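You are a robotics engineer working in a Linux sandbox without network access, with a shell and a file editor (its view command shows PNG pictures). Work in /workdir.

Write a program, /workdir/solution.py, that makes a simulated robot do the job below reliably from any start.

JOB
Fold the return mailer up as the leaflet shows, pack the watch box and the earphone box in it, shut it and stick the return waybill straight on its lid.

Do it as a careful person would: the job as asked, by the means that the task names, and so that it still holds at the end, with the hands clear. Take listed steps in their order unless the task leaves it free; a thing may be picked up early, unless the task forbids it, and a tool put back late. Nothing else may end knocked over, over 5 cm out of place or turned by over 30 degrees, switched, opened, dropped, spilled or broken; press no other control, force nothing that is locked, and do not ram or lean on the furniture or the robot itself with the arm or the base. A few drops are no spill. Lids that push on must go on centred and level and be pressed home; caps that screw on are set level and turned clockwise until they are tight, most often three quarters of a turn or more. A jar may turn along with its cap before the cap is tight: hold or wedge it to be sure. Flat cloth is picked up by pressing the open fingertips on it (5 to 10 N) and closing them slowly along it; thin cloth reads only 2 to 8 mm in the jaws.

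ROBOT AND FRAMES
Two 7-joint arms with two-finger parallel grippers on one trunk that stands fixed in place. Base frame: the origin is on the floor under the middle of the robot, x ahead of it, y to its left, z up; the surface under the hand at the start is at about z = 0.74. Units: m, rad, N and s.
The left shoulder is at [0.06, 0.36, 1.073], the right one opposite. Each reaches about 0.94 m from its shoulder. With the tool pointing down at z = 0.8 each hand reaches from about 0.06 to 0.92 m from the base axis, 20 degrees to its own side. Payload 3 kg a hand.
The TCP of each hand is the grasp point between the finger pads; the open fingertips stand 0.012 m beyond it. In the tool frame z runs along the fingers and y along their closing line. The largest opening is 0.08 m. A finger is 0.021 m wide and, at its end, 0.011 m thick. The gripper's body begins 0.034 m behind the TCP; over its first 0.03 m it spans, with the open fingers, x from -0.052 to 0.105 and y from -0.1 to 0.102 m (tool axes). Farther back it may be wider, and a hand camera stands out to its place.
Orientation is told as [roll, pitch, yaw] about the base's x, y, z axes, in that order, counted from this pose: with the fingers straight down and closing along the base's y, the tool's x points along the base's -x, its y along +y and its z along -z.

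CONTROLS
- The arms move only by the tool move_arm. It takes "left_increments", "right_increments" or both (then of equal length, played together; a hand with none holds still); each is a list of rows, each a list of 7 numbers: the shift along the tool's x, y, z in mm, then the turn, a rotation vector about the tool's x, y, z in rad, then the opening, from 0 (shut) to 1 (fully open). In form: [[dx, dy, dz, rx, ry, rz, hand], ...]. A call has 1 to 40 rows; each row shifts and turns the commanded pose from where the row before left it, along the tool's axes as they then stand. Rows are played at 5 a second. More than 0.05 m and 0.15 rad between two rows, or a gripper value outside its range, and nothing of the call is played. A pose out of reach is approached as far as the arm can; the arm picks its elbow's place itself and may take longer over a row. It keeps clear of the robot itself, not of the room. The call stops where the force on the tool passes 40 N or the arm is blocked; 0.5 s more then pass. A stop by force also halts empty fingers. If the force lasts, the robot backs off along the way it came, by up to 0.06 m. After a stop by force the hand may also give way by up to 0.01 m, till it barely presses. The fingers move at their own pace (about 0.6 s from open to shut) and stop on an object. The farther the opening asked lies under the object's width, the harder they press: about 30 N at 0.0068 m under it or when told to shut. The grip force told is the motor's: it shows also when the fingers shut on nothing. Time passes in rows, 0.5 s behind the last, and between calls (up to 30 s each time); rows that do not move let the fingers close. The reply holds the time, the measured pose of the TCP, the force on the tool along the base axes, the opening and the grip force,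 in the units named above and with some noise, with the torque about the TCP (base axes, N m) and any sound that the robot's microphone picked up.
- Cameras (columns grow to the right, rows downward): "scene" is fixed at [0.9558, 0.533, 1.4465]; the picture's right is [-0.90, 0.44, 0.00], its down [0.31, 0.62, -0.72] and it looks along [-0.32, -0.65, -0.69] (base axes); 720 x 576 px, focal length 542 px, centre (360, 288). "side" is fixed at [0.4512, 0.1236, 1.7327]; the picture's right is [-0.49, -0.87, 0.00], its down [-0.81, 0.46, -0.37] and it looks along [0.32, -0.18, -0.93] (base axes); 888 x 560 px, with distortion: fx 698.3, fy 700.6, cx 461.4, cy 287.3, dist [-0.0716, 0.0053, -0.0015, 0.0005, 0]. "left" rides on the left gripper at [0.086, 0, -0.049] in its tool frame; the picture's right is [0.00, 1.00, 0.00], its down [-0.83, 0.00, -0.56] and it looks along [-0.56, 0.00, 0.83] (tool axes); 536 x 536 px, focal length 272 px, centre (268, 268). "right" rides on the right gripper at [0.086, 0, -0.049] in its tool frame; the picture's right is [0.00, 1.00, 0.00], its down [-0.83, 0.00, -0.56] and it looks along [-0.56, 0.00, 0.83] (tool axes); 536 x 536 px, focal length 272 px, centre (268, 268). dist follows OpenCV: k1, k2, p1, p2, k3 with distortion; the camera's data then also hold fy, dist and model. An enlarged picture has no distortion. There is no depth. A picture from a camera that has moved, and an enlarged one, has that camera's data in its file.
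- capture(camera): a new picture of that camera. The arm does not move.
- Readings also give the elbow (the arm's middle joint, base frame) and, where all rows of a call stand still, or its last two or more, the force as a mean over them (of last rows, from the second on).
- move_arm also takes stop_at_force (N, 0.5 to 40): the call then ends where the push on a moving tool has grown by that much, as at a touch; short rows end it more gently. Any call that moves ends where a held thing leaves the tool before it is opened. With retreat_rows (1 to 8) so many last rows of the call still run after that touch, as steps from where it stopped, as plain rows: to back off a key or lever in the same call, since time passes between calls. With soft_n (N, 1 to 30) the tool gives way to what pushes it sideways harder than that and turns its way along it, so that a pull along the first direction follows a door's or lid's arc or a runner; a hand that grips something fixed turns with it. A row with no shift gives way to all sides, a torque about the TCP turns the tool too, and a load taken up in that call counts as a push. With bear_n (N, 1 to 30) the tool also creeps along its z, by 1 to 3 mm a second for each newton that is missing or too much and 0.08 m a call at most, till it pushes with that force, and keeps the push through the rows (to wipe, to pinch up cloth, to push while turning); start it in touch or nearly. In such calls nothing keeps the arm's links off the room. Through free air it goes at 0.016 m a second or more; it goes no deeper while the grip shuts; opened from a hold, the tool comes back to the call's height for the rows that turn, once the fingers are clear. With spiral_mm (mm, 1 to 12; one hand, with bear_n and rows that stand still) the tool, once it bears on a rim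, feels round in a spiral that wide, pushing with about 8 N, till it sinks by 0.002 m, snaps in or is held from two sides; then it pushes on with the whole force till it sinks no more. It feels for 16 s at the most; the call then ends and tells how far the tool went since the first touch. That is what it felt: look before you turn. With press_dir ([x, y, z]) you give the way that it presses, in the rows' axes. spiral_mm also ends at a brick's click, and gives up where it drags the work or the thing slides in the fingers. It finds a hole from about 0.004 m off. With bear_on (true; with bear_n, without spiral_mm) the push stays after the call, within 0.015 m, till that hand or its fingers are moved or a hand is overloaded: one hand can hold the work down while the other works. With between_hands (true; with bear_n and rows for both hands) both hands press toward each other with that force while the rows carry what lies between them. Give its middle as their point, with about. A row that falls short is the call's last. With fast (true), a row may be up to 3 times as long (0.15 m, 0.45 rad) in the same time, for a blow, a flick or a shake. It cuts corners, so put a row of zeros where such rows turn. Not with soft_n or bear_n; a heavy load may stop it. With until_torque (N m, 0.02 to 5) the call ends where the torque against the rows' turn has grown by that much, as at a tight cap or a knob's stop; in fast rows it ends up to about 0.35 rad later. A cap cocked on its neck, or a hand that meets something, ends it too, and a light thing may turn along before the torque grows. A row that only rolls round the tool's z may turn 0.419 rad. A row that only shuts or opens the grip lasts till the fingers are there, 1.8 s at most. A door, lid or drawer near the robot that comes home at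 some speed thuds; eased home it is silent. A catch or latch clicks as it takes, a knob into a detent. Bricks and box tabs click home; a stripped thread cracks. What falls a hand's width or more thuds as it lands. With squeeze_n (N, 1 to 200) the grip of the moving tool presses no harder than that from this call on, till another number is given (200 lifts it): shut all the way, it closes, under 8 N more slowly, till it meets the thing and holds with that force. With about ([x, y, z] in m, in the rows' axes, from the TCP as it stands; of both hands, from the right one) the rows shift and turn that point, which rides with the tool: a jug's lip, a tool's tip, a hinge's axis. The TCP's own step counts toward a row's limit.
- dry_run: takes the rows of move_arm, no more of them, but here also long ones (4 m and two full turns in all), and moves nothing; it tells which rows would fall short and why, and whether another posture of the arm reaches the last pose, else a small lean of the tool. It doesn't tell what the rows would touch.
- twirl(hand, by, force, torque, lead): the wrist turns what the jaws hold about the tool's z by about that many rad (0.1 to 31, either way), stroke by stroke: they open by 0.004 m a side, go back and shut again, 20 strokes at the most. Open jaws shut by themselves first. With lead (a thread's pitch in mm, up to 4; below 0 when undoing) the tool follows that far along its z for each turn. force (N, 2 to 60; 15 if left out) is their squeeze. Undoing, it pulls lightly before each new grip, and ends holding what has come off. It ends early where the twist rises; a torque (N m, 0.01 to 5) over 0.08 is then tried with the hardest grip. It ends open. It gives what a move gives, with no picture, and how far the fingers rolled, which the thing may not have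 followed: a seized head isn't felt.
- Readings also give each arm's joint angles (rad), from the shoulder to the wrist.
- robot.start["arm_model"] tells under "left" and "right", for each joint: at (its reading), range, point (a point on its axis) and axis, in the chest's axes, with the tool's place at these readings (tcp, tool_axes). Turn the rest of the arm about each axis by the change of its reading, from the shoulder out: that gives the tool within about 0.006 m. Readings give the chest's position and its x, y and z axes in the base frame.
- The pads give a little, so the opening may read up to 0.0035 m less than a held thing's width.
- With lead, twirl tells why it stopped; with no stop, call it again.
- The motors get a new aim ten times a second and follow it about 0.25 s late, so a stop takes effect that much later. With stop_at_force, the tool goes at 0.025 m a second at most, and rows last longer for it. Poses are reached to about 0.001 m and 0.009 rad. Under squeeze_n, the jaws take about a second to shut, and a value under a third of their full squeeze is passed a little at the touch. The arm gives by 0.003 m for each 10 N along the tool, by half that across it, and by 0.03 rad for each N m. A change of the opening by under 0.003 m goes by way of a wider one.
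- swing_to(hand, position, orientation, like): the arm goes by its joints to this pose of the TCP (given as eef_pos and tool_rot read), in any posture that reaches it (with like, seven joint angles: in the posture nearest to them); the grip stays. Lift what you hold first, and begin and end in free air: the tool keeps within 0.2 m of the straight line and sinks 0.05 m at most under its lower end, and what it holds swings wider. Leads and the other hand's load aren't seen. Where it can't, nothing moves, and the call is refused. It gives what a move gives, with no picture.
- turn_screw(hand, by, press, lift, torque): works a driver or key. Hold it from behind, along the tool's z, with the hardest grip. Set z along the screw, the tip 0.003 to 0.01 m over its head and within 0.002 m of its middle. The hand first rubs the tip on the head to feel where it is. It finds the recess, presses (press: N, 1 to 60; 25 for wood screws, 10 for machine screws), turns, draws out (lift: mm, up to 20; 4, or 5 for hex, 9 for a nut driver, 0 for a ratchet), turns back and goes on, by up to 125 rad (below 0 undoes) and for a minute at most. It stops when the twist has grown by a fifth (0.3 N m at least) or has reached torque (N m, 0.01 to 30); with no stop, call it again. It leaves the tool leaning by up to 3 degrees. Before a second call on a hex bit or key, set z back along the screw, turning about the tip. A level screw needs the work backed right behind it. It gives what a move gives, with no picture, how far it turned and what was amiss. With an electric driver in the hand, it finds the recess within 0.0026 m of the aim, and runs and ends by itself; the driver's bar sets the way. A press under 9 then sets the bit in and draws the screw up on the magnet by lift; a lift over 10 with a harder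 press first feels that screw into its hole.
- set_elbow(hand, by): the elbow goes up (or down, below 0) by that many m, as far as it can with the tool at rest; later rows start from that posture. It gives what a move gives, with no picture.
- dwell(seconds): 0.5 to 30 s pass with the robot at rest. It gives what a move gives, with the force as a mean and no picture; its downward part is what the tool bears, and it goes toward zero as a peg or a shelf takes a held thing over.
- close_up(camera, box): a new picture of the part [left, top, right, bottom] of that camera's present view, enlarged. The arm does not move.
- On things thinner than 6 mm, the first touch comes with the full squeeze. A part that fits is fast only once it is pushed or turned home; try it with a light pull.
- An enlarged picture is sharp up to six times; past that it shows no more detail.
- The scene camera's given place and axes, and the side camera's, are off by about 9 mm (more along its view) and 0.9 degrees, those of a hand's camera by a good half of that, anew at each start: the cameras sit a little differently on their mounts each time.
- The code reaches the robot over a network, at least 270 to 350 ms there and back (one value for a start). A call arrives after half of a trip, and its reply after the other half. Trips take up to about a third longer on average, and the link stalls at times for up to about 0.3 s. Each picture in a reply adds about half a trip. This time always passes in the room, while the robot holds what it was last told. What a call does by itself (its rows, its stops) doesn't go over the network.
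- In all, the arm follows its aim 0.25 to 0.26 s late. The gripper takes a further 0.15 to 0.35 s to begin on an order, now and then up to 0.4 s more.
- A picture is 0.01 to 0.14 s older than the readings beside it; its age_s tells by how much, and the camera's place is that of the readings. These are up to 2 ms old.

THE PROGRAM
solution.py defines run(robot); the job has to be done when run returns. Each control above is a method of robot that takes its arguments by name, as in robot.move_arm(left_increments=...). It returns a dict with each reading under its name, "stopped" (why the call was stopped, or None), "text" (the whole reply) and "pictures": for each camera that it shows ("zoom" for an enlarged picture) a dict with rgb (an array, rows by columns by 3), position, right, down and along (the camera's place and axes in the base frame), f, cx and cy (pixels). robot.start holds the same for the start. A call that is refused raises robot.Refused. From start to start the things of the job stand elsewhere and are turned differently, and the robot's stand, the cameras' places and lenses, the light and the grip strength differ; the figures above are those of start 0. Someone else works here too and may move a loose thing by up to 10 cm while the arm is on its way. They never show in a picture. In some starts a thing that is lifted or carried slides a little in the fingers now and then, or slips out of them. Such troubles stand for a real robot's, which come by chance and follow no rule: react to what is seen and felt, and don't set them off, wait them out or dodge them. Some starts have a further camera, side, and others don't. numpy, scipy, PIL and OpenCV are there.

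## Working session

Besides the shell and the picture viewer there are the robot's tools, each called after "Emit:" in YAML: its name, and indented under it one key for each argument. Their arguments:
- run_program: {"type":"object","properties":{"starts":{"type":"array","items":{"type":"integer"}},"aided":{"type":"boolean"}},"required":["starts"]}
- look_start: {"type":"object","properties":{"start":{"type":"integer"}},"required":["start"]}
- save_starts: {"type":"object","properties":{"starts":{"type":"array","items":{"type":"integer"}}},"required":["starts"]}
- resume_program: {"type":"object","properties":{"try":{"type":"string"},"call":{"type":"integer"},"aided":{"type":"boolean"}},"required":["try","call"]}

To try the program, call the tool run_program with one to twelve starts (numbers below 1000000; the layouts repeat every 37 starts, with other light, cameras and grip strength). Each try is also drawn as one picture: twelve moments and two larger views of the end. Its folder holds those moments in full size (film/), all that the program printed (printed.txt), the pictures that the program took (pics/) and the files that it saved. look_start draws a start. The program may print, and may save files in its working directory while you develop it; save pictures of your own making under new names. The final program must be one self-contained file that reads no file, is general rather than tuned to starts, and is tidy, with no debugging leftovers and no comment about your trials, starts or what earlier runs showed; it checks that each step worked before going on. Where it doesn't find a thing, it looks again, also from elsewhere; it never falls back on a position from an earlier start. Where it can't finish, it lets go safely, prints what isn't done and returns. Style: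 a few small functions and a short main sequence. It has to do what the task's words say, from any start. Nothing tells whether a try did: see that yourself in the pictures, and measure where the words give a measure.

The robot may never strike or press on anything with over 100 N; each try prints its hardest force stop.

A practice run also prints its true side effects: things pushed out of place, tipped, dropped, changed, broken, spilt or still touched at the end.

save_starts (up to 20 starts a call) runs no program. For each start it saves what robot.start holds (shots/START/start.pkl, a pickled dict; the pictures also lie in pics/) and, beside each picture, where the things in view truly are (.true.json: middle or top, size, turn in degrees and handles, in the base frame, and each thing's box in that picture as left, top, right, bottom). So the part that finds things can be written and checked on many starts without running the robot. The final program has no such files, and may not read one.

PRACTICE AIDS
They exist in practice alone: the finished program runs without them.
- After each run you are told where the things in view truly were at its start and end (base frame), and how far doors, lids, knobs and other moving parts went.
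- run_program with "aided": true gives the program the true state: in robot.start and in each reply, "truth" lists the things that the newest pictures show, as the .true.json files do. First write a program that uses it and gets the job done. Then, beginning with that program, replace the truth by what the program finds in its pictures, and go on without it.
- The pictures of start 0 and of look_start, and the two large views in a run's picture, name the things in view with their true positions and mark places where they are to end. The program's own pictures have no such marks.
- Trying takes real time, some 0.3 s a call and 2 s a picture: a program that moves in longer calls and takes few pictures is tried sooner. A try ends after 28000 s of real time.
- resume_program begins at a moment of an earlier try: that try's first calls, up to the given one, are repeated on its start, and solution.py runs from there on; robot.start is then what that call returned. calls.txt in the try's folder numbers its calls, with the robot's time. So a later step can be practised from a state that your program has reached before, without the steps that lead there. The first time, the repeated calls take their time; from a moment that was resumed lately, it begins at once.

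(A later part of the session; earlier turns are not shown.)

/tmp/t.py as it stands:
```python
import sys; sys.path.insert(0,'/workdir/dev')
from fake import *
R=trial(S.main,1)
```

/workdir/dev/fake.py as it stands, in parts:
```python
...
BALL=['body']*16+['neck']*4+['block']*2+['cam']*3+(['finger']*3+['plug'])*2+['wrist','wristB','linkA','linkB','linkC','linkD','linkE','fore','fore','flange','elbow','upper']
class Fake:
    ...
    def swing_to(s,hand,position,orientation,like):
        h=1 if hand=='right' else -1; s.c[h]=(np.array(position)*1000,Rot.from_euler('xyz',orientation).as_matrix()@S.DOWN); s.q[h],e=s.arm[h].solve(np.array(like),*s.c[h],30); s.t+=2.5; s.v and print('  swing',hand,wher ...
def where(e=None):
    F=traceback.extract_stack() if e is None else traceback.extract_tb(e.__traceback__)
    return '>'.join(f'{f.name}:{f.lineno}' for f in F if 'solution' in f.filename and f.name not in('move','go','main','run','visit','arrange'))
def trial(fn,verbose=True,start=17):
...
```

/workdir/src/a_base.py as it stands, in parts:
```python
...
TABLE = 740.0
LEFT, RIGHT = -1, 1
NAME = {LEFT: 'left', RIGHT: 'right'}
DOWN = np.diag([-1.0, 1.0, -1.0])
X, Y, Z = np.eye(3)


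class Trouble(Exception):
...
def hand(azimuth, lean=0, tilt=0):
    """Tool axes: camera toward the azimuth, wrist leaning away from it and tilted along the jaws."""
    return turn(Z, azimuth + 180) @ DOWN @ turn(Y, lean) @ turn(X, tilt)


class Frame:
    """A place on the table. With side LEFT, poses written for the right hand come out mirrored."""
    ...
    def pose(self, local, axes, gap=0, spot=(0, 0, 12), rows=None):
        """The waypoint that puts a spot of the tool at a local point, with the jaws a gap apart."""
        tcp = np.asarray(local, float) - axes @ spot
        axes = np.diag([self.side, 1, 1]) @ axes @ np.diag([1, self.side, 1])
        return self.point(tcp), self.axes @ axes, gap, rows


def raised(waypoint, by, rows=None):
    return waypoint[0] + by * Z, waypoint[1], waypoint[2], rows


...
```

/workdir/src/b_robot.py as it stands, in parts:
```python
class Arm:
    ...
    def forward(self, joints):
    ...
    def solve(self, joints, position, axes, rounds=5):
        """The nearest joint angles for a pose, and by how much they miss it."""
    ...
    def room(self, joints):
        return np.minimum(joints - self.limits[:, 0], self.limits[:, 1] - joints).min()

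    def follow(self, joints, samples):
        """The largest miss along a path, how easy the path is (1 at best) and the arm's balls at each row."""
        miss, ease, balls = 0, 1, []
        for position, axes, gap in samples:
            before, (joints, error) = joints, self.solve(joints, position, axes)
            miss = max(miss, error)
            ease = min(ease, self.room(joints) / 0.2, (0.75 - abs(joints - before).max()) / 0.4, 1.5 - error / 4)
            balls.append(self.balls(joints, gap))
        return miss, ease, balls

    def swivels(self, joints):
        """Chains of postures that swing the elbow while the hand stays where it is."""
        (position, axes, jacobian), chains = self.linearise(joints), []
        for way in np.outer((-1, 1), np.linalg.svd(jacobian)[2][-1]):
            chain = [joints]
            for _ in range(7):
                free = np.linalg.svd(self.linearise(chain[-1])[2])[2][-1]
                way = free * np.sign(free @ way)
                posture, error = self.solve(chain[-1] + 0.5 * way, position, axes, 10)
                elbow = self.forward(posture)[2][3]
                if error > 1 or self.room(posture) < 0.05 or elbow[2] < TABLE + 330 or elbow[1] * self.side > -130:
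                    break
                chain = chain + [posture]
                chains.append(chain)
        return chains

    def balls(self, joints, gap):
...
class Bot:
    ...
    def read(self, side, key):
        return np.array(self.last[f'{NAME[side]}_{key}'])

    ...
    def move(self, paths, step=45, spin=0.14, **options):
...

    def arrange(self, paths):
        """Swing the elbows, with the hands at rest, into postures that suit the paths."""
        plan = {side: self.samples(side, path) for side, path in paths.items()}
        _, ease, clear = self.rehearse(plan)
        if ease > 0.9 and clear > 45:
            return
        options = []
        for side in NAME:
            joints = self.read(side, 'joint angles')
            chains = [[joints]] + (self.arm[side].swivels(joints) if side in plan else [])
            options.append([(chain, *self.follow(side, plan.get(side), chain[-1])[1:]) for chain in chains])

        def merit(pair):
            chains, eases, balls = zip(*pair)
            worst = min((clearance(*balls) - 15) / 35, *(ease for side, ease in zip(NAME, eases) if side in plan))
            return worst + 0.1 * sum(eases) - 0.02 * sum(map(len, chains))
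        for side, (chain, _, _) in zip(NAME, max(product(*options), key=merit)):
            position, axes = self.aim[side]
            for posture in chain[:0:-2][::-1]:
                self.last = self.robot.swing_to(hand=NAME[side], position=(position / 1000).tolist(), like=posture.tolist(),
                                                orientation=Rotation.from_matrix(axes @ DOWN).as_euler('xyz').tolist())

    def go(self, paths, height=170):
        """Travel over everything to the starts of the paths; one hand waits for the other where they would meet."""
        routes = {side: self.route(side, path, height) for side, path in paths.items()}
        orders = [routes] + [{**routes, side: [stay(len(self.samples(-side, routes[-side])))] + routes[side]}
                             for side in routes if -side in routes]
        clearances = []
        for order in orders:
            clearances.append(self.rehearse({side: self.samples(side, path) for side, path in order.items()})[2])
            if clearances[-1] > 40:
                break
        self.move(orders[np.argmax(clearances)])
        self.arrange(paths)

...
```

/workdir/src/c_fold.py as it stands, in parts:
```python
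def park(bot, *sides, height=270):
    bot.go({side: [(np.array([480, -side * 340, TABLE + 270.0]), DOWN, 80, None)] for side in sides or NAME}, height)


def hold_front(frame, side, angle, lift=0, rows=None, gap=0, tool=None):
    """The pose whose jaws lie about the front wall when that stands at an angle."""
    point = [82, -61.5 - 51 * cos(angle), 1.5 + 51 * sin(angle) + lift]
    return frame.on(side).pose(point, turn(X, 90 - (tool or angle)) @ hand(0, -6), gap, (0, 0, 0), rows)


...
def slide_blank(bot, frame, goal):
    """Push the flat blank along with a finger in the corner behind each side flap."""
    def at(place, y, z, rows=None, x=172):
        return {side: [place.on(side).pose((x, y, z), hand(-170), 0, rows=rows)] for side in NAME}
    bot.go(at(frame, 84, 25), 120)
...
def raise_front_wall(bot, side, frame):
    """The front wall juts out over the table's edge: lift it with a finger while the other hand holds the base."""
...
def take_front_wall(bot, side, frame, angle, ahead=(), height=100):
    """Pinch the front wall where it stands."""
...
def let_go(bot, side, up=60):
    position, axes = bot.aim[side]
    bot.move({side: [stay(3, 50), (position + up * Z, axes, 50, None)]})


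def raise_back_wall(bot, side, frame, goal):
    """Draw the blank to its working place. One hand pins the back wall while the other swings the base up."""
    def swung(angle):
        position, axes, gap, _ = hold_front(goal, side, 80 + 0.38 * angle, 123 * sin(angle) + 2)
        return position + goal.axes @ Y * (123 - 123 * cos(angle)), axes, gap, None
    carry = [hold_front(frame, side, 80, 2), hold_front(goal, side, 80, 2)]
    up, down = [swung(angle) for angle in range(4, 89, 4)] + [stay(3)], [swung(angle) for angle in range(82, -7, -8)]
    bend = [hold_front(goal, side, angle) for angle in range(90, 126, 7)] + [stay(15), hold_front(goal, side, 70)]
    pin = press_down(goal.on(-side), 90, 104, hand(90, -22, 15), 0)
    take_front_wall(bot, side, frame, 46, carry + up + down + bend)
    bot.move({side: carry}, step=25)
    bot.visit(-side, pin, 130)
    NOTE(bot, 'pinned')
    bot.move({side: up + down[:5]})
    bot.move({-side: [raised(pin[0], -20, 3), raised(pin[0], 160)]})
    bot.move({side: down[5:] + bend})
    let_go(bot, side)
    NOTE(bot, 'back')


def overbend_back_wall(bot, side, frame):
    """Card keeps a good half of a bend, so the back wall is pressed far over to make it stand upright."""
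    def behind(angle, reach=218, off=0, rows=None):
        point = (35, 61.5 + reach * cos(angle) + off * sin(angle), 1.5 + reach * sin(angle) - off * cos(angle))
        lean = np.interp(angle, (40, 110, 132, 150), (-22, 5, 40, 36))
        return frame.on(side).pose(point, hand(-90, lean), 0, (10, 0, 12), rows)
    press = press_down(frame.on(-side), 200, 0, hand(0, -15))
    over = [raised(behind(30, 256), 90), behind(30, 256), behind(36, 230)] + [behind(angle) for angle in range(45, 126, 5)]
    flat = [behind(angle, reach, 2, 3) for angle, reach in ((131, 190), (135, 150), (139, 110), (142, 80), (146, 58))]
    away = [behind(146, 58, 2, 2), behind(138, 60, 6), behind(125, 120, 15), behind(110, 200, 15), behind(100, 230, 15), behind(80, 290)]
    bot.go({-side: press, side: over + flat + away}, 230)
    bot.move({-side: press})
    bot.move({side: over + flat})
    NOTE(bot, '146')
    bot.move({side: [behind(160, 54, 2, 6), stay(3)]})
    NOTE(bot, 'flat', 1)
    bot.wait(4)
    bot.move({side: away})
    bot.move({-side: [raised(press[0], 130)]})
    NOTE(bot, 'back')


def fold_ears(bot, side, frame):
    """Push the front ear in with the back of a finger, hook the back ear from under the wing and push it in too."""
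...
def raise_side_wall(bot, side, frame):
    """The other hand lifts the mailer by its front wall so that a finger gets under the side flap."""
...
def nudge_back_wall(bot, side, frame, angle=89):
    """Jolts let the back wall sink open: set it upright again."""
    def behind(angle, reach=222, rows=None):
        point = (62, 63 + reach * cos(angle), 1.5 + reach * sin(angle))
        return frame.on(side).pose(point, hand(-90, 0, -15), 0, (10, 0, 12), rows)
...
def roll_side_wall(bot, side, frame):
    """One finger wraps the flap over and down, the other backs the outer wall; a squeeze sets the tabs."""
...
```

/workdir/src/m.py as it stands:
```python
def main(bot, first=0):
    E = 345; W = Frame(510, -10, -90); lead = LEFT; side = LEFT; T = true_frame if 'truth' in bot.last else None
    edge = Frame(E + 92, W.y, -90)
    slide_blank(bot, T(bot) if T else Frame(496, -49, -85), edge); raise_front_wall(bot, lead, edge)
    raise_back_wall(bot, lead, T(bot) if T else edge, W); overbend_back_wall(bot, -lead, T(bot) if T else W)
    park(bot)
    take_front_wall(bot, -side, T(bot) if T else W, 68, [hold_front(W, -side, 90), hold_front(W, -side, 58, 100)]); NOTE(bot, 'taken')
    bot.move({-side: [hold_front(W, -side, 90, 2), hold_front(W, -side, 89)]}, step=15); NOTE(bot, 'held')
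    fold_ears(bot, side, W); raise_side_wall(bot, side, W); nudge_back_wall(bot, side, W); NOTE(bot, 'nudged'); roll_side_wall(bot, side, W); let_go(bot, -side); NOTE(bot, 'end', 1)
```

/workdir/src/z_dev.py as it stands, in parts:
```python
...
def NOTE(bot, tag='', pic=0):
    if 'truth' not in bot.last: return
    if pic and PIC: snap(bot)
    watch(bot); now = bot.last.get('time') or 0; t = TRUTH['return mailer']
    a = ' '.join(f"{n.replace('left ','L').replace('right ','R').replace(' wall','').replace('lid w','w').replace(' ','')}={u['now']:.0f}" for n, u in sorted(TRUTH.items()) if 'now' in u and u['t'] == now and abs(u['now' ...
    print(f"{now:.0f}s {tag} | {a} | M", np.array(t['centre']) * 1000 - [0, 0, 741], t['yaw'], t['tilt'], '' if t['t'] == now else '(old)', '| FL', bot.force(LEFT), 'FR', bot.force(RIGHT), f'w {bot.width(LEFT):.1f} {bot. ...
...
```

Emit:
run_program:
  starts: [17]
  aided: true

```text
start 17: the program ran to its end; ended at 86 s after 20 calls; force stops 1, the hardest at 40 N; side effects: return box front is still touched; picture: runs/037_start17/film.png
truly, at the start (base frame, m): return mailer middle [0.496, -0.049, 0.741], turned -85.0 degrees; watch box middle [0.57, 0.255, 0.749], turned -16.0 degrees; return mailer inside top [0.5, -0.049, 0.743], turned -85.0 degrees; earphone box middle [0.752, 0.164, 0.749], turned -120.0 degrees; return waybill middle [0.515, -0.358, 0.815], turned -88.0 degrees; return mailer left back ear middle [0.576, 0.086, 0.741], turned to 0.0 degrees (shut 90.0, open 0.0); return mailer left lid wing middle [0.67, 0.083, 0.741], turned to 0.0 degrees (shut 90.0, open 0.0); return mailer left inner wall middle [0.477, 0.154, 0.741], turned to 0.0 degrees (shut 90.0, open 0.0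); return mailer left wall top middle [0.48, 0.12, 0.741], turned to 0.0 degrees (shut 90.0, open 0.0); return mailer left outer wall middle [0.484, 0.086, 0.741], turned to 0.0 degrees (shut 90.0, open 0.0); label feeder middle [0.547, -0.357, 0.777], turned -88.0 degrees; return mailer right inner wall middle [0.514, -0.252, 0.741], turned to 0.0 degrees (shut 90.0, open 0.0); return mailer right wall top middle [0.511, -0.218, 0.741], turned to 0.0 degrees (shut 90.0, open 0.0); return mailer lid middle [0.68, -0.032, 0.741], turned to -0.0 degrees (shut 90.0, open 0.0); return mailer right outer wall middle [0.508, -0.183, 0.741], turned to 0.0 degrees (shut 90.0, open 0.0); return mailer back wall middle [0.589, -0.04, 0.741], turned to -0.0 degrees (shut 90.0, open 0.0)
truly, at the end (base frame, m): return mailer middle [0.515, -0.007, 0.743], turned -88.0 degrees; watch box middle [0.57, 0.255, 0.749], turned -16.0 degrees; return mailer inside top [0.519, -0.007, 0.744], turned -88.0 degrees; earphone box middle [0.76, 0.173, 0.749], turned -120.0 degrees; return waybill middle [0.515, -0.358, 0.815], turned -88.0 degrees; return mailer left front ear middle [0.444, 0.119, 0.772], turned to 0.0 degrees (shut 90.0, open 0.0); return mailer front wall middle [0.447, -0.009, 0.774], turned to 77.1 degrees (shut 90.0, open 0.0); return mailer left outer wall middle [0.512, 0.128, 0.742], turned to 0.6 degrees (shut 90.0, open 0.0); return mailer left wall top middle [0.511, 0.163, 0.742], turned to -0.0 degrees (shut 90.0, open 0.0); return mailer left inner wall middle [0.51, 0.197, 0.742], turned to 0.0 degrees (shut 90.0, open 0.0); return mailer right lid wing middle [0.686, -0.117, 0.807], turned to 0.8 degrees (shut 90.0, open 0.0); return mailer left back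 ear middle [0.599, 0.123, 0.757], turned to 0.1 degrees (shut 90.0, open 0.0); return mailer back wall middle [0.604, -0.005, 0.759], turned to 31.3 degrees (shut 90.0, open 0.0); return mailer lid middle [0.682, -0.002, 0.805], turned to -0.1 degrees (shut 90.0, open 0.0); return mailer right back ear middle [0.606, -0.132, 0.759], turned to 0.6 degrees (shut 90.0, open 0.0); return mailer tuck flap middle [0.758, 0.0, 0.85], turned to 0.0 degrees (shut 90.0, open 0.0)
truly, parts that move: return mailer left back ear turns from 90 (shut) to 0 (open) degrees: 0 at the start, 0 to 0.1 on the way, 0.1 at the end; return mailer left lid wing turns from 90 (shut) to 0 (open) degrees: 0 at the start, 0 to 0.1 on the way, 0.1 at the end; return mailer left inner wall turns from 90 (shut) to 0 (open) degrees: 0 at the start, 0 to 0.1 on the way, 0 at the end; return mailer left wall top turns from 90 (shut) to 0 (open) degrees: 0 at the start, 0 to 0 on the way, -0 at the end; return mailer left outer wall turns from 90 (shut) to 0 (open) degrees: 0 at the start, 0 to 0.6 on the way, 0.6 at the end; return mailer right inner wall turns from 90 (shut) to 0 (open) degrees: 0 at the start, 0 to 0 on the way, -0 at the end; return mailer right wall top turns from 90 (shut) to 0 (open) degrees: 0 at the start, 0 to 0.1 on the way, 0.1 at the end; return mailer lid turns from 90 (shut) to 0 (open) degrees: -0 at the start, -0.1 to 0.7 on the way, -0.1 at the end
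74s pinned | front=79 | M [512.  -9.   1.] -90.0 0  | FL [ 0.7 -0.2  1.3] FR [-5.9 -3.1 18.9] w 2.4 0.1 
TROUBLE stopped in row 8 (left hand): the force on the tool passed its limit at 40 N (the readings are from after the stop); the commanded pose is now the measured one ['main:522', 'raise_back_wall:367', 'wrapped:504', 'move:224']
85s  | back=31 front=77 | M [515.  -7.   2.] -88.0 1  | FL [-0.6  0.   0.5] FR [-0.1  0.2 -0.4] w 2.7 0.1 
time: 85.4
left_eef_pos: [0.4401, 0.0724, 0.7943]
left_tool_rot: [0.197, -0.124, -1.568]
left_contact_force: [-0.6, 0.0, 0.5]
left_torque: [0.07, -0.1 ... on: [0.0001, -0.0, 1.073]
chest axes: [[1.0, 0.0, -0.0001], [0.0, 1.0, -0.0001], [0.0001, 0.0001, 1.0]]
stops so far: 1, the hardest at 40 N
stopped in row 8 (left hand): the force on the tool passed its limit at 40 N (the readings are from after the stop); the commanded pose is now the measured one
```

```bash
cd /workdir; python3 - <<'E'
s=open('/workdir/src/c_fold.py').read()
s=s.replace("range(82, -7, -8)","range(82, 1, -8)").replace("over = [raised(behind(30, 256), 90), behind(30, 256), behind(36, 230)]","over = [raised(behind(28, 258), 90), behind(28, 258), behind(31, 240), behind(38, 228)]")
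open('/workdir/src/c_fold.py','w').write(s)
s=open('/workdir/src/m.py').read()
s=s.replace("    slide_blank(bot, T(bot) if T else Frame(496, -49, -85), edge); raise_front_wall(bot, lead, edge)\n","")
open('/workdir/src/m.py','w').write(s)
E
./mk; cat runs/037_start17/calls.txt | tr '\n' ';'
```

```text
1 4.1 s move_arm;2 7.0 s move_arm;3 8.5 s move_arm;4 11.8 s move_arm;5 13.9 s move_arm;6 23.9 s move_arm;7 27.3 s move_arm;8 33.4 s move_arm;9 41.1 s move_arm;10 44.5 s move_arm;11 49.4 s move_arm;12 54.2 s swing_to;13 56.2 s swing_to;14 60.9 s move_arm;15 63.0 s move_arm;16 69.7 s move_arm;17 73.7 s move_arm;18 80.6 s move_arm;19 82.9 s move_arm;20 85.4 s move_arm;
```

Emit:
resume_program:
  try: "037_start17"
  call: 10
  aided: true

```text
start 17: the program ran to its end; ended at 151 s after 28 calls; force stops 0; side effects: return box front is still touched; return box left front ear is still touched; picture: runs/038_start17/film.png
truly, at the start (base frame, m): return mailer middle [0.496, -0.049, 0.741], turned -85.0 degrees; watch box middle [0.57, 0.255, 0.749], turned -16.0 degrees; return mailer inside top [0.5, -0.049, 0.743], turned -85.0 degrees; earphone box middle [0.752, 0.164, 0.749], turned -120.0 degrees; return waybill middle [0.515, -0.358, 0.815], turned -88.0 degrees; return mailer left back ear middle [0.576, 0.086, 0.741], turned to 0.0 degrees (shut 90.0, open 0.0); return mailer left lid wing middle [0.67, 0.083, 0.741], turned to 0.0 degrees (shut 90.0, open 0.0); return mailer left inner wall middle [0.477, 0.154, 0.741], turned to 0.0 degrees (shut 90.0, open 0.0); return mailer left wall top middle [0.48, 0.12, 0.741], turned to 0.0 degrees (shut 90.0, open 0.0); return mailer left outer wall middle [0.484, 0.086, 0.741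], turned to 0.0 degrees (shut 90.0, open 0.0); label feeder middle [0.547, -0.357, 0.777], turned -88.0 degrees; return mailer right inner wall middle [0.514, -0.252, 0.741], turned to 0.0 degrees (shut 90.0, open 0.0); return mailer right wall top middle [0.511, -0.218, 0.741], turned to 0.0 degrees (shut 90.0, open 0.0); return mailer lid middle [0.68, -0.032, 0.741], turned to -0.0 degrees (shut 90.0, open 0.0); return mailer right outer wall middle [0.508, -0.183, 0.741], turned to 0.0 degrees (shut 90.0, open 0.0); return mailer back wall middle [0.589, -0.04, 0.741], turned to -0.0 degrees (shut 90.0, open 0.0)
truly, at the end (base frame, m): return mailer middle [0.51, -0.01, 0.742], turned -91.0 degrees; watch box middle [0.57, 0.255, 0.749], turned -16.0 degrees; return mailer inside top [0.514, -0.01, 0.744], turned -91.0 degrees; earphone box middle [0.759, 0.171, 0.749], turned -119.0 degrees; return waybill middle [0.515, -0.358, 0.815], turned -88.0 degrees; return mailer right front ear middle [0.446, -0.137, 0.773], turned to 0.0 degrees (shut 90.0, open 0.0); return mailer left wall top middle [0.512, 0.159, 0.742], turned to -0.4 degrees (shut 90.0, open 0.0); return mailer left inner wall middle [0.512, 0.194, 0.742], turned to 0.4 degrees (shut 90.0, open 0.0); return mailer left front ear middle [0.473, 0.104, 0.774], turned to 60.1 degrees (shut 90.0, open 0.0); return mailer left outer wall middle [0.511, 0.125, 0.742], turned to 0.0 degrees (shut 90.0, open 0.0); return mailer front wall middle [0.448, -0.01, 0.774], turned to 87.9 degrees (shut 90.0, open 0.0); return mailer right outer wall middle [0.508, -0.145, 0.743], turned to 0.4 degrees (shut 90.0, open 0.0); return mailer right wall top middle [0.508, -0.18, 0.743], turned to 0.1 degrees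 (shut 90.0, open 0.0); return mailer left back ear middle [0.599, 0.116, 0.757], turned to 0.1 degrees (shut 90.0, open 0.0); return mailer right inner wall middle [0.507, -0.215, 0.743], turned to -0.0 degrees (shut 90.0, open 0.0); return mailer right back ear middle [0.596, -0.139, 0.757], turned to 0.7 degrees (shut 90.0, open 0.0)
truly, parts that move: return mailer left back ear turns from 90 (shut) to 0 (open) degrees: 0 at the start, 0 to 0.1 on the way, 0.1 at the end; return mailer left lid wing turns from 90 (shut) to 0 (open) degrees: 0 at the start, 0 to 0.2 on the way, 0.2 at the end; return mailer left inner wall turns from 90 (shut) to 0 (open) degrees: 0 at the start, 0 to 0.5 on the way, 0.4 at the end; return mailer left wall top turns from 90 (shut) to 0 (open) degrees: 0 at the start, -0.4 to 0 on the way, -0.4 at the end; return mailer left outer wall turns from 90 (shut) to 0 (open) degrees: 0 at the start, 0 to 0.3 on the way, 0 at the end; return mailer right inner wall turns from 90 (shut) to 0 (open) degrees: 0 at the start, 0 to 0 on the way, -0 at the end; return mailer right wall top turns from 90 (shut) to 0 (open) degrees: 0 at the start, 0 to 0.1 on the way, 0.1 at the end; return mailer lid turns from 90 (shut) to 0 (open) degrees: -0 at the start, -0.4 to 0.8 on the way, -0.4 at the end
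74s pinned | front=79 | M [512.  -9.   1.] -90.0 0  | FL [ 0.8 -0.5  2. ] FR [-7.1 -2.6 17.8] w 2.4 0.1 
95s back | back=32 front=68 | M [512.  -9.   1.] -89.0 0  | FL [ 0.1  0.7 -0.1] FR [-0.5  0.   0.4] w 50.3 0.1 
115s 146 | back=32 front=68 | M [512. -10.   1.] -89.0 0  | FL [-6.5  3.9 22.3] FR [ 0.2 -0.2  0.2] w 80.0 0.1 
118s flat | back=32 front=68 | M [512. -10.   1.] -89.0 0  | FL [-6.7  3.7 22.4] FR [ 0.1 -0.5  0.1] w 80.0 0.1 
130s back | back=32 front=68 | M [512. -10.   1.] -89.0 0  | FL [-0.6  0.2  0.3] FR [-0.3 -0.8  0.4] w 80.0 0.1 
143s taken | back=31 front=82 | M [510.  -9.   1.] -89.0 0  | FL [-0.1 -0.   0.1] FR [ 0.  -0.1  0.2] w 80.0 2.6 
144s held | back=31 front=88 | M [508.  -8.   1.] -90.0 1  | FL [-0.5 -0.7  0.9] FR [-1.2  0.5  1.1] w 80.0 2.6 
TROUBLE an arm fell short ['main:525', 'fold_ears:413', 'visit:284', 'wrapped:504', 'move:228']
151s  | front=88 Lfrontear=60 | M [510. -10.   1.] -91.0 1  | FL [ 0.1  0.8 -0.1] FR [1.3 0.3 0.7] w 79.9 2.6 
time: 150.6
left_eef_pos: [0.4687, 0.171, 0.7886]
left_tool_rot: [0.005, -0.176, 0.0]
left_contact_force: [0.1, 0.8, -0.1]
left_torque: [0.02, 0.01, - ... 6
right_gripper_force: 27.2
right_joint angles: [1.009, 0.384, -0.318, 2.477, 0.698, 0.283, -1.52]
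right_elbow: [0.1862, -0.2139, 1.339]
left joints allow a turn about the tool's z of: [4.014, 0.0]
chest position: [-0.0, -0.0001, 1.073]
chest axes: [[1.0, 0.0, 0.0], [0.0, 1.0, 0.0], [0.0, 0.0, 1.0]]
```

```bash
cd /workdir; cat > dev/last.py <<'E'
import sys; sys.path.insert(0,'/workdir/dev')
from fake import *
R=Fake(17); L=pickle.load(open(sys.argv[1]+'/moves.pkl','rb')); a0,q0,plan,q1,text=L[-1]
a,b=[R.arm[h].balls(q1[h],20) for h in S.NAME]; D=np.linalg.norm(a[:,None,:3]-b[None,:,:3],axis=2)-a[:,None,3]-b[None,:,3]
best={}
for i in range(len(a)):
    for j in range(len(b)): k=(BALL[i],BALL[j]); best[k]=min(best.get(k,999),round(D[i,j]))
print(sorted(best.items(),key=lambda k:k[1])[:5])
for h,rows in plan.items():
    q=q0[h]; print('start',q.round(2).tolist(),'end',q1[h].round(2).tolist(),len(rows)); p=R.arm[h].forward(q1[h])[0]
    for i,(P,A,g) in enumerate(rows):
        q,e=R.arm[h].solve(q,P,A)
        if i%int(sys.argv[2])==0: print(i,q.round(2).tolist(),round(e,1),round(np.linalg.norm(P-p)))
print(text[-400:])
E
python3 dev/last.py runs/038_start17 3; tail -4 runs/038_start17/calls.txt
```

```text
[(('linkB', 'linkB'), 56), (('linkC', 'linkB'), 57), (('linkB', 'linkA'), 60), (('linkC', 'linkC'), 64), (('linkA', 'linkA'), 68)]
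start [-1.79, -0.13, 2.34, 2.79, 0.06, 0.11, 0.51] end [-2.31, -0.37, 2.84, 2.62, 0.31, 0.03, 0.26] 34
0 [-2.0, -0.22, 2.61, 2.77, 0.29, 0.04, 0.34] 0.1 57
3 [-2.26, -0.31, 2.85, 2.72, 0.37, -0.03, 0.24] 0.1 38
6 [-2.3, -0.34, 2.85, 2.66, 0.36, 0.0, 0.22] 0.1 16
9 [-2.3, -0.37, 2.84, 2.6, 0.35, 0.04, 0.22] 0.0 6
12 [-2.26, -0.4, 2.82, 2.53, 0.34, 0.08, 0.25] 0.1 28
15 [-2.21, -0.43, 2.8, 2.49, 0.34, 0.11, 0.3] 0.1 48
18 [-2.14, -0.43, 2.78, 2.49, 0.34, 0.12, 0.35] 0.1 65
21 [-2.14, -0.43, 2.78, 2.49, 0.34, 0.12, 0.35] 0.1 65
24 [-2.14, -0.43, 2.78, 2.49, 0.34, 0.12, 0.35] 0.1 65
27 [-2.18, -0.43, 2.79, 2.49, 0.34, 0.11, 0.32] 0.2 54
30 [-2.28, -0.39, 2.83, 2.56, 0.35, 0.06, 0.23] 0.3 18
33 [-2.11, -0.15, 2.5, 2.69, 0.13, 0.17, 0.28] 0.2 77
69]
right_contact_force: [1.3, 0.3, 0.7]
right_torque: [-0.08, -0.11, -0.27]
right_grip_width: 0.0026
right_gripper_force: 27.2
right_joint angles: [1.009, 0.384, -0.318, 2.477, 0.698, 0.283, -1.52]
right_elbow: [0.1862, -0.2139, 1.339]
left joints allow a turn about the tool's z of: [4.014, 0.0]
chest position: [-0.0, -0.0001, 1.073]
chest axes: [[1.0, 0.0, 0.0], [0.0, 1.0, 0.0], [0.0, 0.0, 1.0]]
35 143.0 s move_arm
36 144.5 s move_arm
37 147.1 s move_arm
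38 150.6 s move_arm
```

```bash
cd /workdir; python3 - <<'E'
s=open('/workdir/src/b_robot.py').read()
s=s.replace("ease = min(ease, self.room(joints) / 0.2, (0.75","ease = min(ease, self.room(joints) / 0.2, joints[1] / 0.3, (0.75")
s=s.replace("if error > 1 or self.room(posture) < 0.05 or","if error > 1 or self.room(posture) < 0.05 or abs(posture[0]) > 1.8 or")
s=s.replace('''            position, axes = self.aim[side]
            for posture in chain[:0:-2][::-1]:
                self.last = self.robot.swing_to(hand=NAME[side], position=(position / 1000).tolist(), like=posture.tolist(),
                                                orientation=Rotation.from_matrix(axes @ DOWN).as_euler('xyz').tolist())
''','''            for posture in chain[1:]:
                self.swing(side, posture)

    def swing(self, side, posture):
        position, axes = self.aim[side]
        posture = self.arm[side].solve(np.array(posture, float), position, axes, 30)[0]
        self.last = self.robot.swing_to(hand=NAME[side], position=(position / 1000).tolist(), like=posture.tolist(),
                                        orientation=Rotation.from_matrix(axes @ DOWN).as_euler('xyz').tolist())
''')
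s=s.replace("def arrange(self, paths):","def arrange(self, paths, enough=0.9):").replace("if ease > 0.9 and clear > 45:","if ease > enough and clear > 15 + 35 * enough:")
s=s.replace("        self.move(orders[np.argmax(clearances)])\n","        self.arrange(orders[np.argmax(clearances)], 0.4)\n        self.move(orders[np.argmax(clearances)])\n")
open('/workdir/src/b_robot.py','w').write(s)
s=open('/workdir/src/c_fold.py').read()
s=s.replace("np.array([480, -side * 340, TABLE + 270.0])","np.array([540, -side * 320, TABLE + 270.0])")
s=s.replace("def overbend_back_wall(bot, side, frame):","def overbend_back_wall(bot, side, frame, start):")
s=s.replace("over = [raised(behind(28, 258), 90), behind(28, 258), behind(31, 240), behind(38, 228)] + [behind(angle) for angle in range(45, 126, 5)]",
"over = [raised(behind(start - 5, 262), 90), behind(start - 5, 262), behind(start - 3, 238), behind(start + 3, 226)]\n    over += [behind(angle) for angle in np.linspace(start + 8, 125, 18)]")
open('/workdir/src/c_fold.py','w').write(s)
E
cat > src/m.py <<'E'
def main(bot, first=0):
    E = 345; W = Frame(510, -10, -90); lead = LEFT; side = LEFT; T = true_frame if 'truth' in bot.last else None
    edge = Frame(E + 92, W.y, -90)
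    if not T or bot.last['time'] < 1:
        for s in NAME: bot.swing(s, (-0.7, 0.5, 0.9, 2.3, -0.5, 0.9, 0.4))
        slide_blank(bot, T(bot) if T else Frame(496, -49, -85), edge); raise_front_wall(bot, lead, edge)
        raise_back_wall(bot, lead, T(bot) if T else edge, W)
    overbend_back_wall(bot, -lead, T(bot) if T else W, 32)
    park(bot)
    take_front_wall(bot, -side, T(bot) if T else W, 68, [hold_front(W, -side, 90), hold_front(W, -side, 58, 100)]); NOTE(bot, 'taken')
    bot.move({-side: [hold_front(W, -side, 90, 2), hold_front(W, -side, 89)]}, step=15); NOTE(bot, 'held')
    fold_ears(bot, side, W); raise_side_wall(bot, side, W); nudge_back_wall(bot, side, W); NOTE(bot, 'nudged'); roll_side_wall(bot, side, W); let_go(bot, -side); NOTE(bot, 'end', 1)
E
./mk; sed -i "s/'visit','arrange')/'visit','arrange','swing')/" dev/fake.py; time python3 /tmp/t.py
```

```text
  swing left  [-0.6, 0.4, 1.0, 2.0, -0.4, 0.9, 0.6]
  swing right  [-0.9, -0.4, 1.1, 2.3, 0.4, 1.1, -0.1]
  swing right slide_blank:316 [-0.6, -0.3, 0.8, 2.3, 0.2, 1.1, 0.1]
  swing right slide_blank:316 [-0.3, -0.2, 0.5, 2.3, 0.1, 1.0, 0.2]
  swing right slide_blank:316 [0.1, -0.2, 0.2, 2.3, 0.0, 1.0, 0.2]
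21s slide_blank:316 room (0.03, 'l7') clear 143 ['cam', 'cam'] fast 0.13 [-0.8, 1.1, 1.3, 2.1, -1.3, 1.2, -3.6] [0.1, 0.5, 0.1, 2.2, -0.1, 0.4, 1.7]
23s slide_blank:316 room (0.05, 'l7') clear 123 ['cam', 'cam'] fast 0.09 [-0.7, 1.2, 1.2, 2.1, -1.4, 1.1, -3.6] [0.1, 0.5, 0.1, 2.2, -0.1, 0.4, 1.7]
  swing left slide_blank:316 [-0.8, 1.5, 1.3, 2.1, -1.6, 1.3, -3.6]
28s slide_blank:317 room (0.08, 'l7') clear 123 ['cam', 'cam'] fast 0.01 [-0.8, 1.5, 1.3, 2.1, -1.7, 1.3, -3.6] [0.2, 0.6, 0.1, 2.2, -0.1, 0.4, 1.7]
29s slide_blank:318 room (0.09, 'l7') clear 123 ['cam', 'cam'] fast 0.01 [-0.8, 1.5, 1.3, 2.1, -1.7, 1.3, -3.5] [0.2, 0.6, 0.1, 2.2, -0.1, 0.4, 1.7]
33s slide_blank:319 room (0.05, 'l7') clear 123 ['cam', 'cam'] fast 0.02 [-1.0, 1.5, 1.3, 2.3, -1.7, 1.3, -3.6] [0.3, 0.5, 0.1, 2.4, -0.1, 0.2, 1.9]
35s slide_blank:320 room (0.0, 'l7') clear 129 ['cam', 'cam'] fast 0.09 [-1.0, 1.4, 1.5, 2.3, -1.5, 1.4, -3.6] [0.2, 0.2, 0.1, 2.4, -0.1, 0.5, 1.8]
39s raise_front_wall:335 room (0.0, 'l7') clear 74 ['cam', 'body'] fast 0.2 [-0.7, 1.5, 1.5, 2.8, -2.1, 1.7, -1.0] [0.1, 0.6, 0.5, 2.1, 0.0, 1.0, 0.5]
51s raise_front_wall:337 room (0.23, 'l4') clear 35 ['body', 'cam'] fast 0.09 [-0.7, 1.5, 1.5, 2.8, -2.1, 1.7, -1.0] [0.1, 0.7, 0.4, 2.0, -0.0, 0.9, 0.5]
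  swing right raise_front_wall:338>park:297 [-0.1, 0.8, 0.7, 2.0, -0.3, 0.9, 0.7]
  swing right raise_front_wall:338>park:297 [-0.4, 1.0, 0.9, 2.0, -0.6, 1.0, 0.9]
  swing left raise_back_wall:366>take_front_wall:346 [-0.6, 1.1, 1.5, 2.8, -1.9, 1.4, -0.9]
  swing left raise_back_wall:366>take_front_wall:346 [-0.8, 1.0, 1.4, 2.8, -2.1, 1.1, 0.6]
  swing right park:297 [-0.5, 0.7, 1.3, 1.7, -0.8, 1.2, 1.0]
  swing left raise_side_wall:439 [-1.1, 0.8, 1.0, 2.5, 0.4, 0.4, 1.0]
  swing left raise_side_wall:439 [-1.0, 0.7, 0.9, 2.4, 0.7, 0.5, 0.7]
  swing left raise_side_wall:439 [-0.7, 0.5, 0.7, 2.4, 1.0, 0.6, 0.6]
  swing left nudge_back_wall:454 [-1.0, 0.7, 1.0, 2.5, 0.8, 0.4, 0.8]
  swing left nudge_back_wall:454 [-1.1, 0.8, 1.1, 2.5, 0.5, 0.3, 1.0]
  swing left nudge_back_wall:454 [-1.2, 0.9, 1.1, 2.6, 0.1, 0.3, 1.3]
ok 254s [0.0, 35.13]
real	0m21.543s
user	0m21.606s
sys	0m0.145s
```

```bash
cd /workdir; python3 - <<'E'
s=open('/workdir/src/b_robot.py').read()
s=s.replace("joints[1] / 0.3, (0.75","(2.1 - abs(joints[[0, 2]]).max()) / 0.5, (0.75")
open('/workdir/src/b_robot.py','w').write(s)
s=open('/workdir/src/c_fold.py').read()
s=s.replace('''np.array([540, -side * 320, TABLE + 270.0]), DOWN, 80, None)] for side in sides or NAME}, height)
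''','''np.array([560, -side * 320, TABLE + 270.0]), DOWN, 80, None)] for side in sides or NAME}, height)
    for side in sides or NAME:
        if abs(bot.read(side, 'joint angles') - REST).max() > 0.6:
            bot.swing(side, REST)
''')
s=s.replace("pose((x, y, z), hand(-170), 0, rows=rows)]","pose((x, y, z), hand(-125, 0, -5), 80, (0, -45, 12), rows)]").replace("rows=None, x=172","rows=None, x=170").replace("0.9, ","1.4, ").replace("72, 0.9","70, 1.4").replace("73, 1.4","71, 1.4")
open('/workdir/src/c_fold.py','w').write(s)
s=open('/workdir/src/a_base.py').read()
s=s.replace("X, Y, Z = np.eye(3)\n","X, Y, Z = np.eye(3)\nREST = (0.0, 0.0, 0.1, 2.3, 0.0, 0.9, 0.1)\n")
open('/workdir/src/a_base.py','w').write(s)
E
sed -i '/bot.swing(s,/d' src/m.py; ./mk; python3 /tmp/t.py
```

```text
21s raise_front_wall:339 room (0.29, 'l4') clear 43 ['neck', 'linkB'] fast 0.13 [0.4, 0.1, 0.5, 2.7, -1.6, 0.5, -0.7] [0.2, 0.4, 0.3, 2.1, 0.2, 1.0, 0.5]
34s raise_front_wall:341 room (0.3, 'l4') clear 35 ['body', 'cam'] fast 0.14 [0.4, 0.1, 0.5, 2.7, -1.6, 0.5, -0.7] [0.3, 0.7, 0.3, 2.0, 0.1, 0.9, 0.4]
  swing left raise_back_wall:370>take_front_wall:350 [-0.0, 0.2, 0.7, 2.7, -2.0, 0.4, 1.0]
  swing left raise_back_wall:370>take_front_wall:350 [-0.4, 0.3, 1.1, 2.7, -2.0, 0.5, 0.9]
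  swing left raise_back_wall:370>take_front_wall:350 [-0.6, 0.5, 1.3, 2.7, -2.0, 0.7, 0.8]
  swing left overbend_back_wall:392 [-0.1, 0.3, 0.7, 2.5, -1.4, 0.2, 0.3]
  swing left overbend_back_wall:392 [0.2, 0.2, 0.3, 2.5, -1.3, 0.1, 0.2]
  swing left overbend_back_wall:392 [0.5, 0.2, -0.0, 2.6, -1.3, 0.1, 0.2]
  swing left overbend_back_wall:392 [0.9, 0.2, -0.3, 2.6, -1.1, 0.0, 0.1]
  swing left overbend_back_wall:392 [0.5, 0.4, -0.1, 2.4, 0.9, 0.4, -2.0]
  swing left overbend_back_wall:392 [0.2, 0.4, 0.2, 2.4, 0.7, 0.3, -1.8]
  swing left overbend_back_wall:392 [-0.1, 0.4, 0.4, 2.5, 0.4, 0.2, -1.6]
  swing right park:301 [-0.0, -0.1, 0.1, 2.3, 0.0, 0.9, 0.1]
  swing right take_front_wall:350 [0.0, 0.2, 0.5, 2.6, -0.6, 0.2, -0.5]
  swing right take_front_wall:350 [-0.3, 0.3, 0.7, 2.6, -0.9, 0.2, -0.3]
  swing right take_front_wall:350 [-0.5, 0.4, 1.0, 2.5, -1.1, 0.3, -0.2]
158s fold_ears:423 room (0.25, 'l4') clear 117 ['body', 'block'] fast 0.42 [-0.4, 0.1, 0.7, 2.7, -0.8, 0.2, 1.2] [-0.4, 0.6, 0.9, 2.4, -1.0, 0.4, -0.3]
180s fold_ears:429 room (0.21, 'l7') clear 181 ['body', 'block'] fast 0.57 [-0.2, 0.5, 0.3, 2.2, -2.2, 0.0, 1.9] [-0.4, 0.6, 0.9, 2.4, -1.0, 0.4, -0.3]
  swing left fold_ears:429 [-0.5, 0.5, 0.6, 2.3, -2.0, 0.1, 1.6]
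  swing left raise_side_wall:443 [-1.1, 0.8, 1.0, 2.5, 0.5, 0.4, 0.9]
  swing left raise_side_wall:443 [-0.9, 0.6, 0.8, 2.4, 0.8, 0.5, 0.7]
  swing left raise_side_wall:443 [-0.7, 0.5, 0.6, 2.4, 1.0, 0.7, 0.5]
ok 255s [0.21, 35.13]
```

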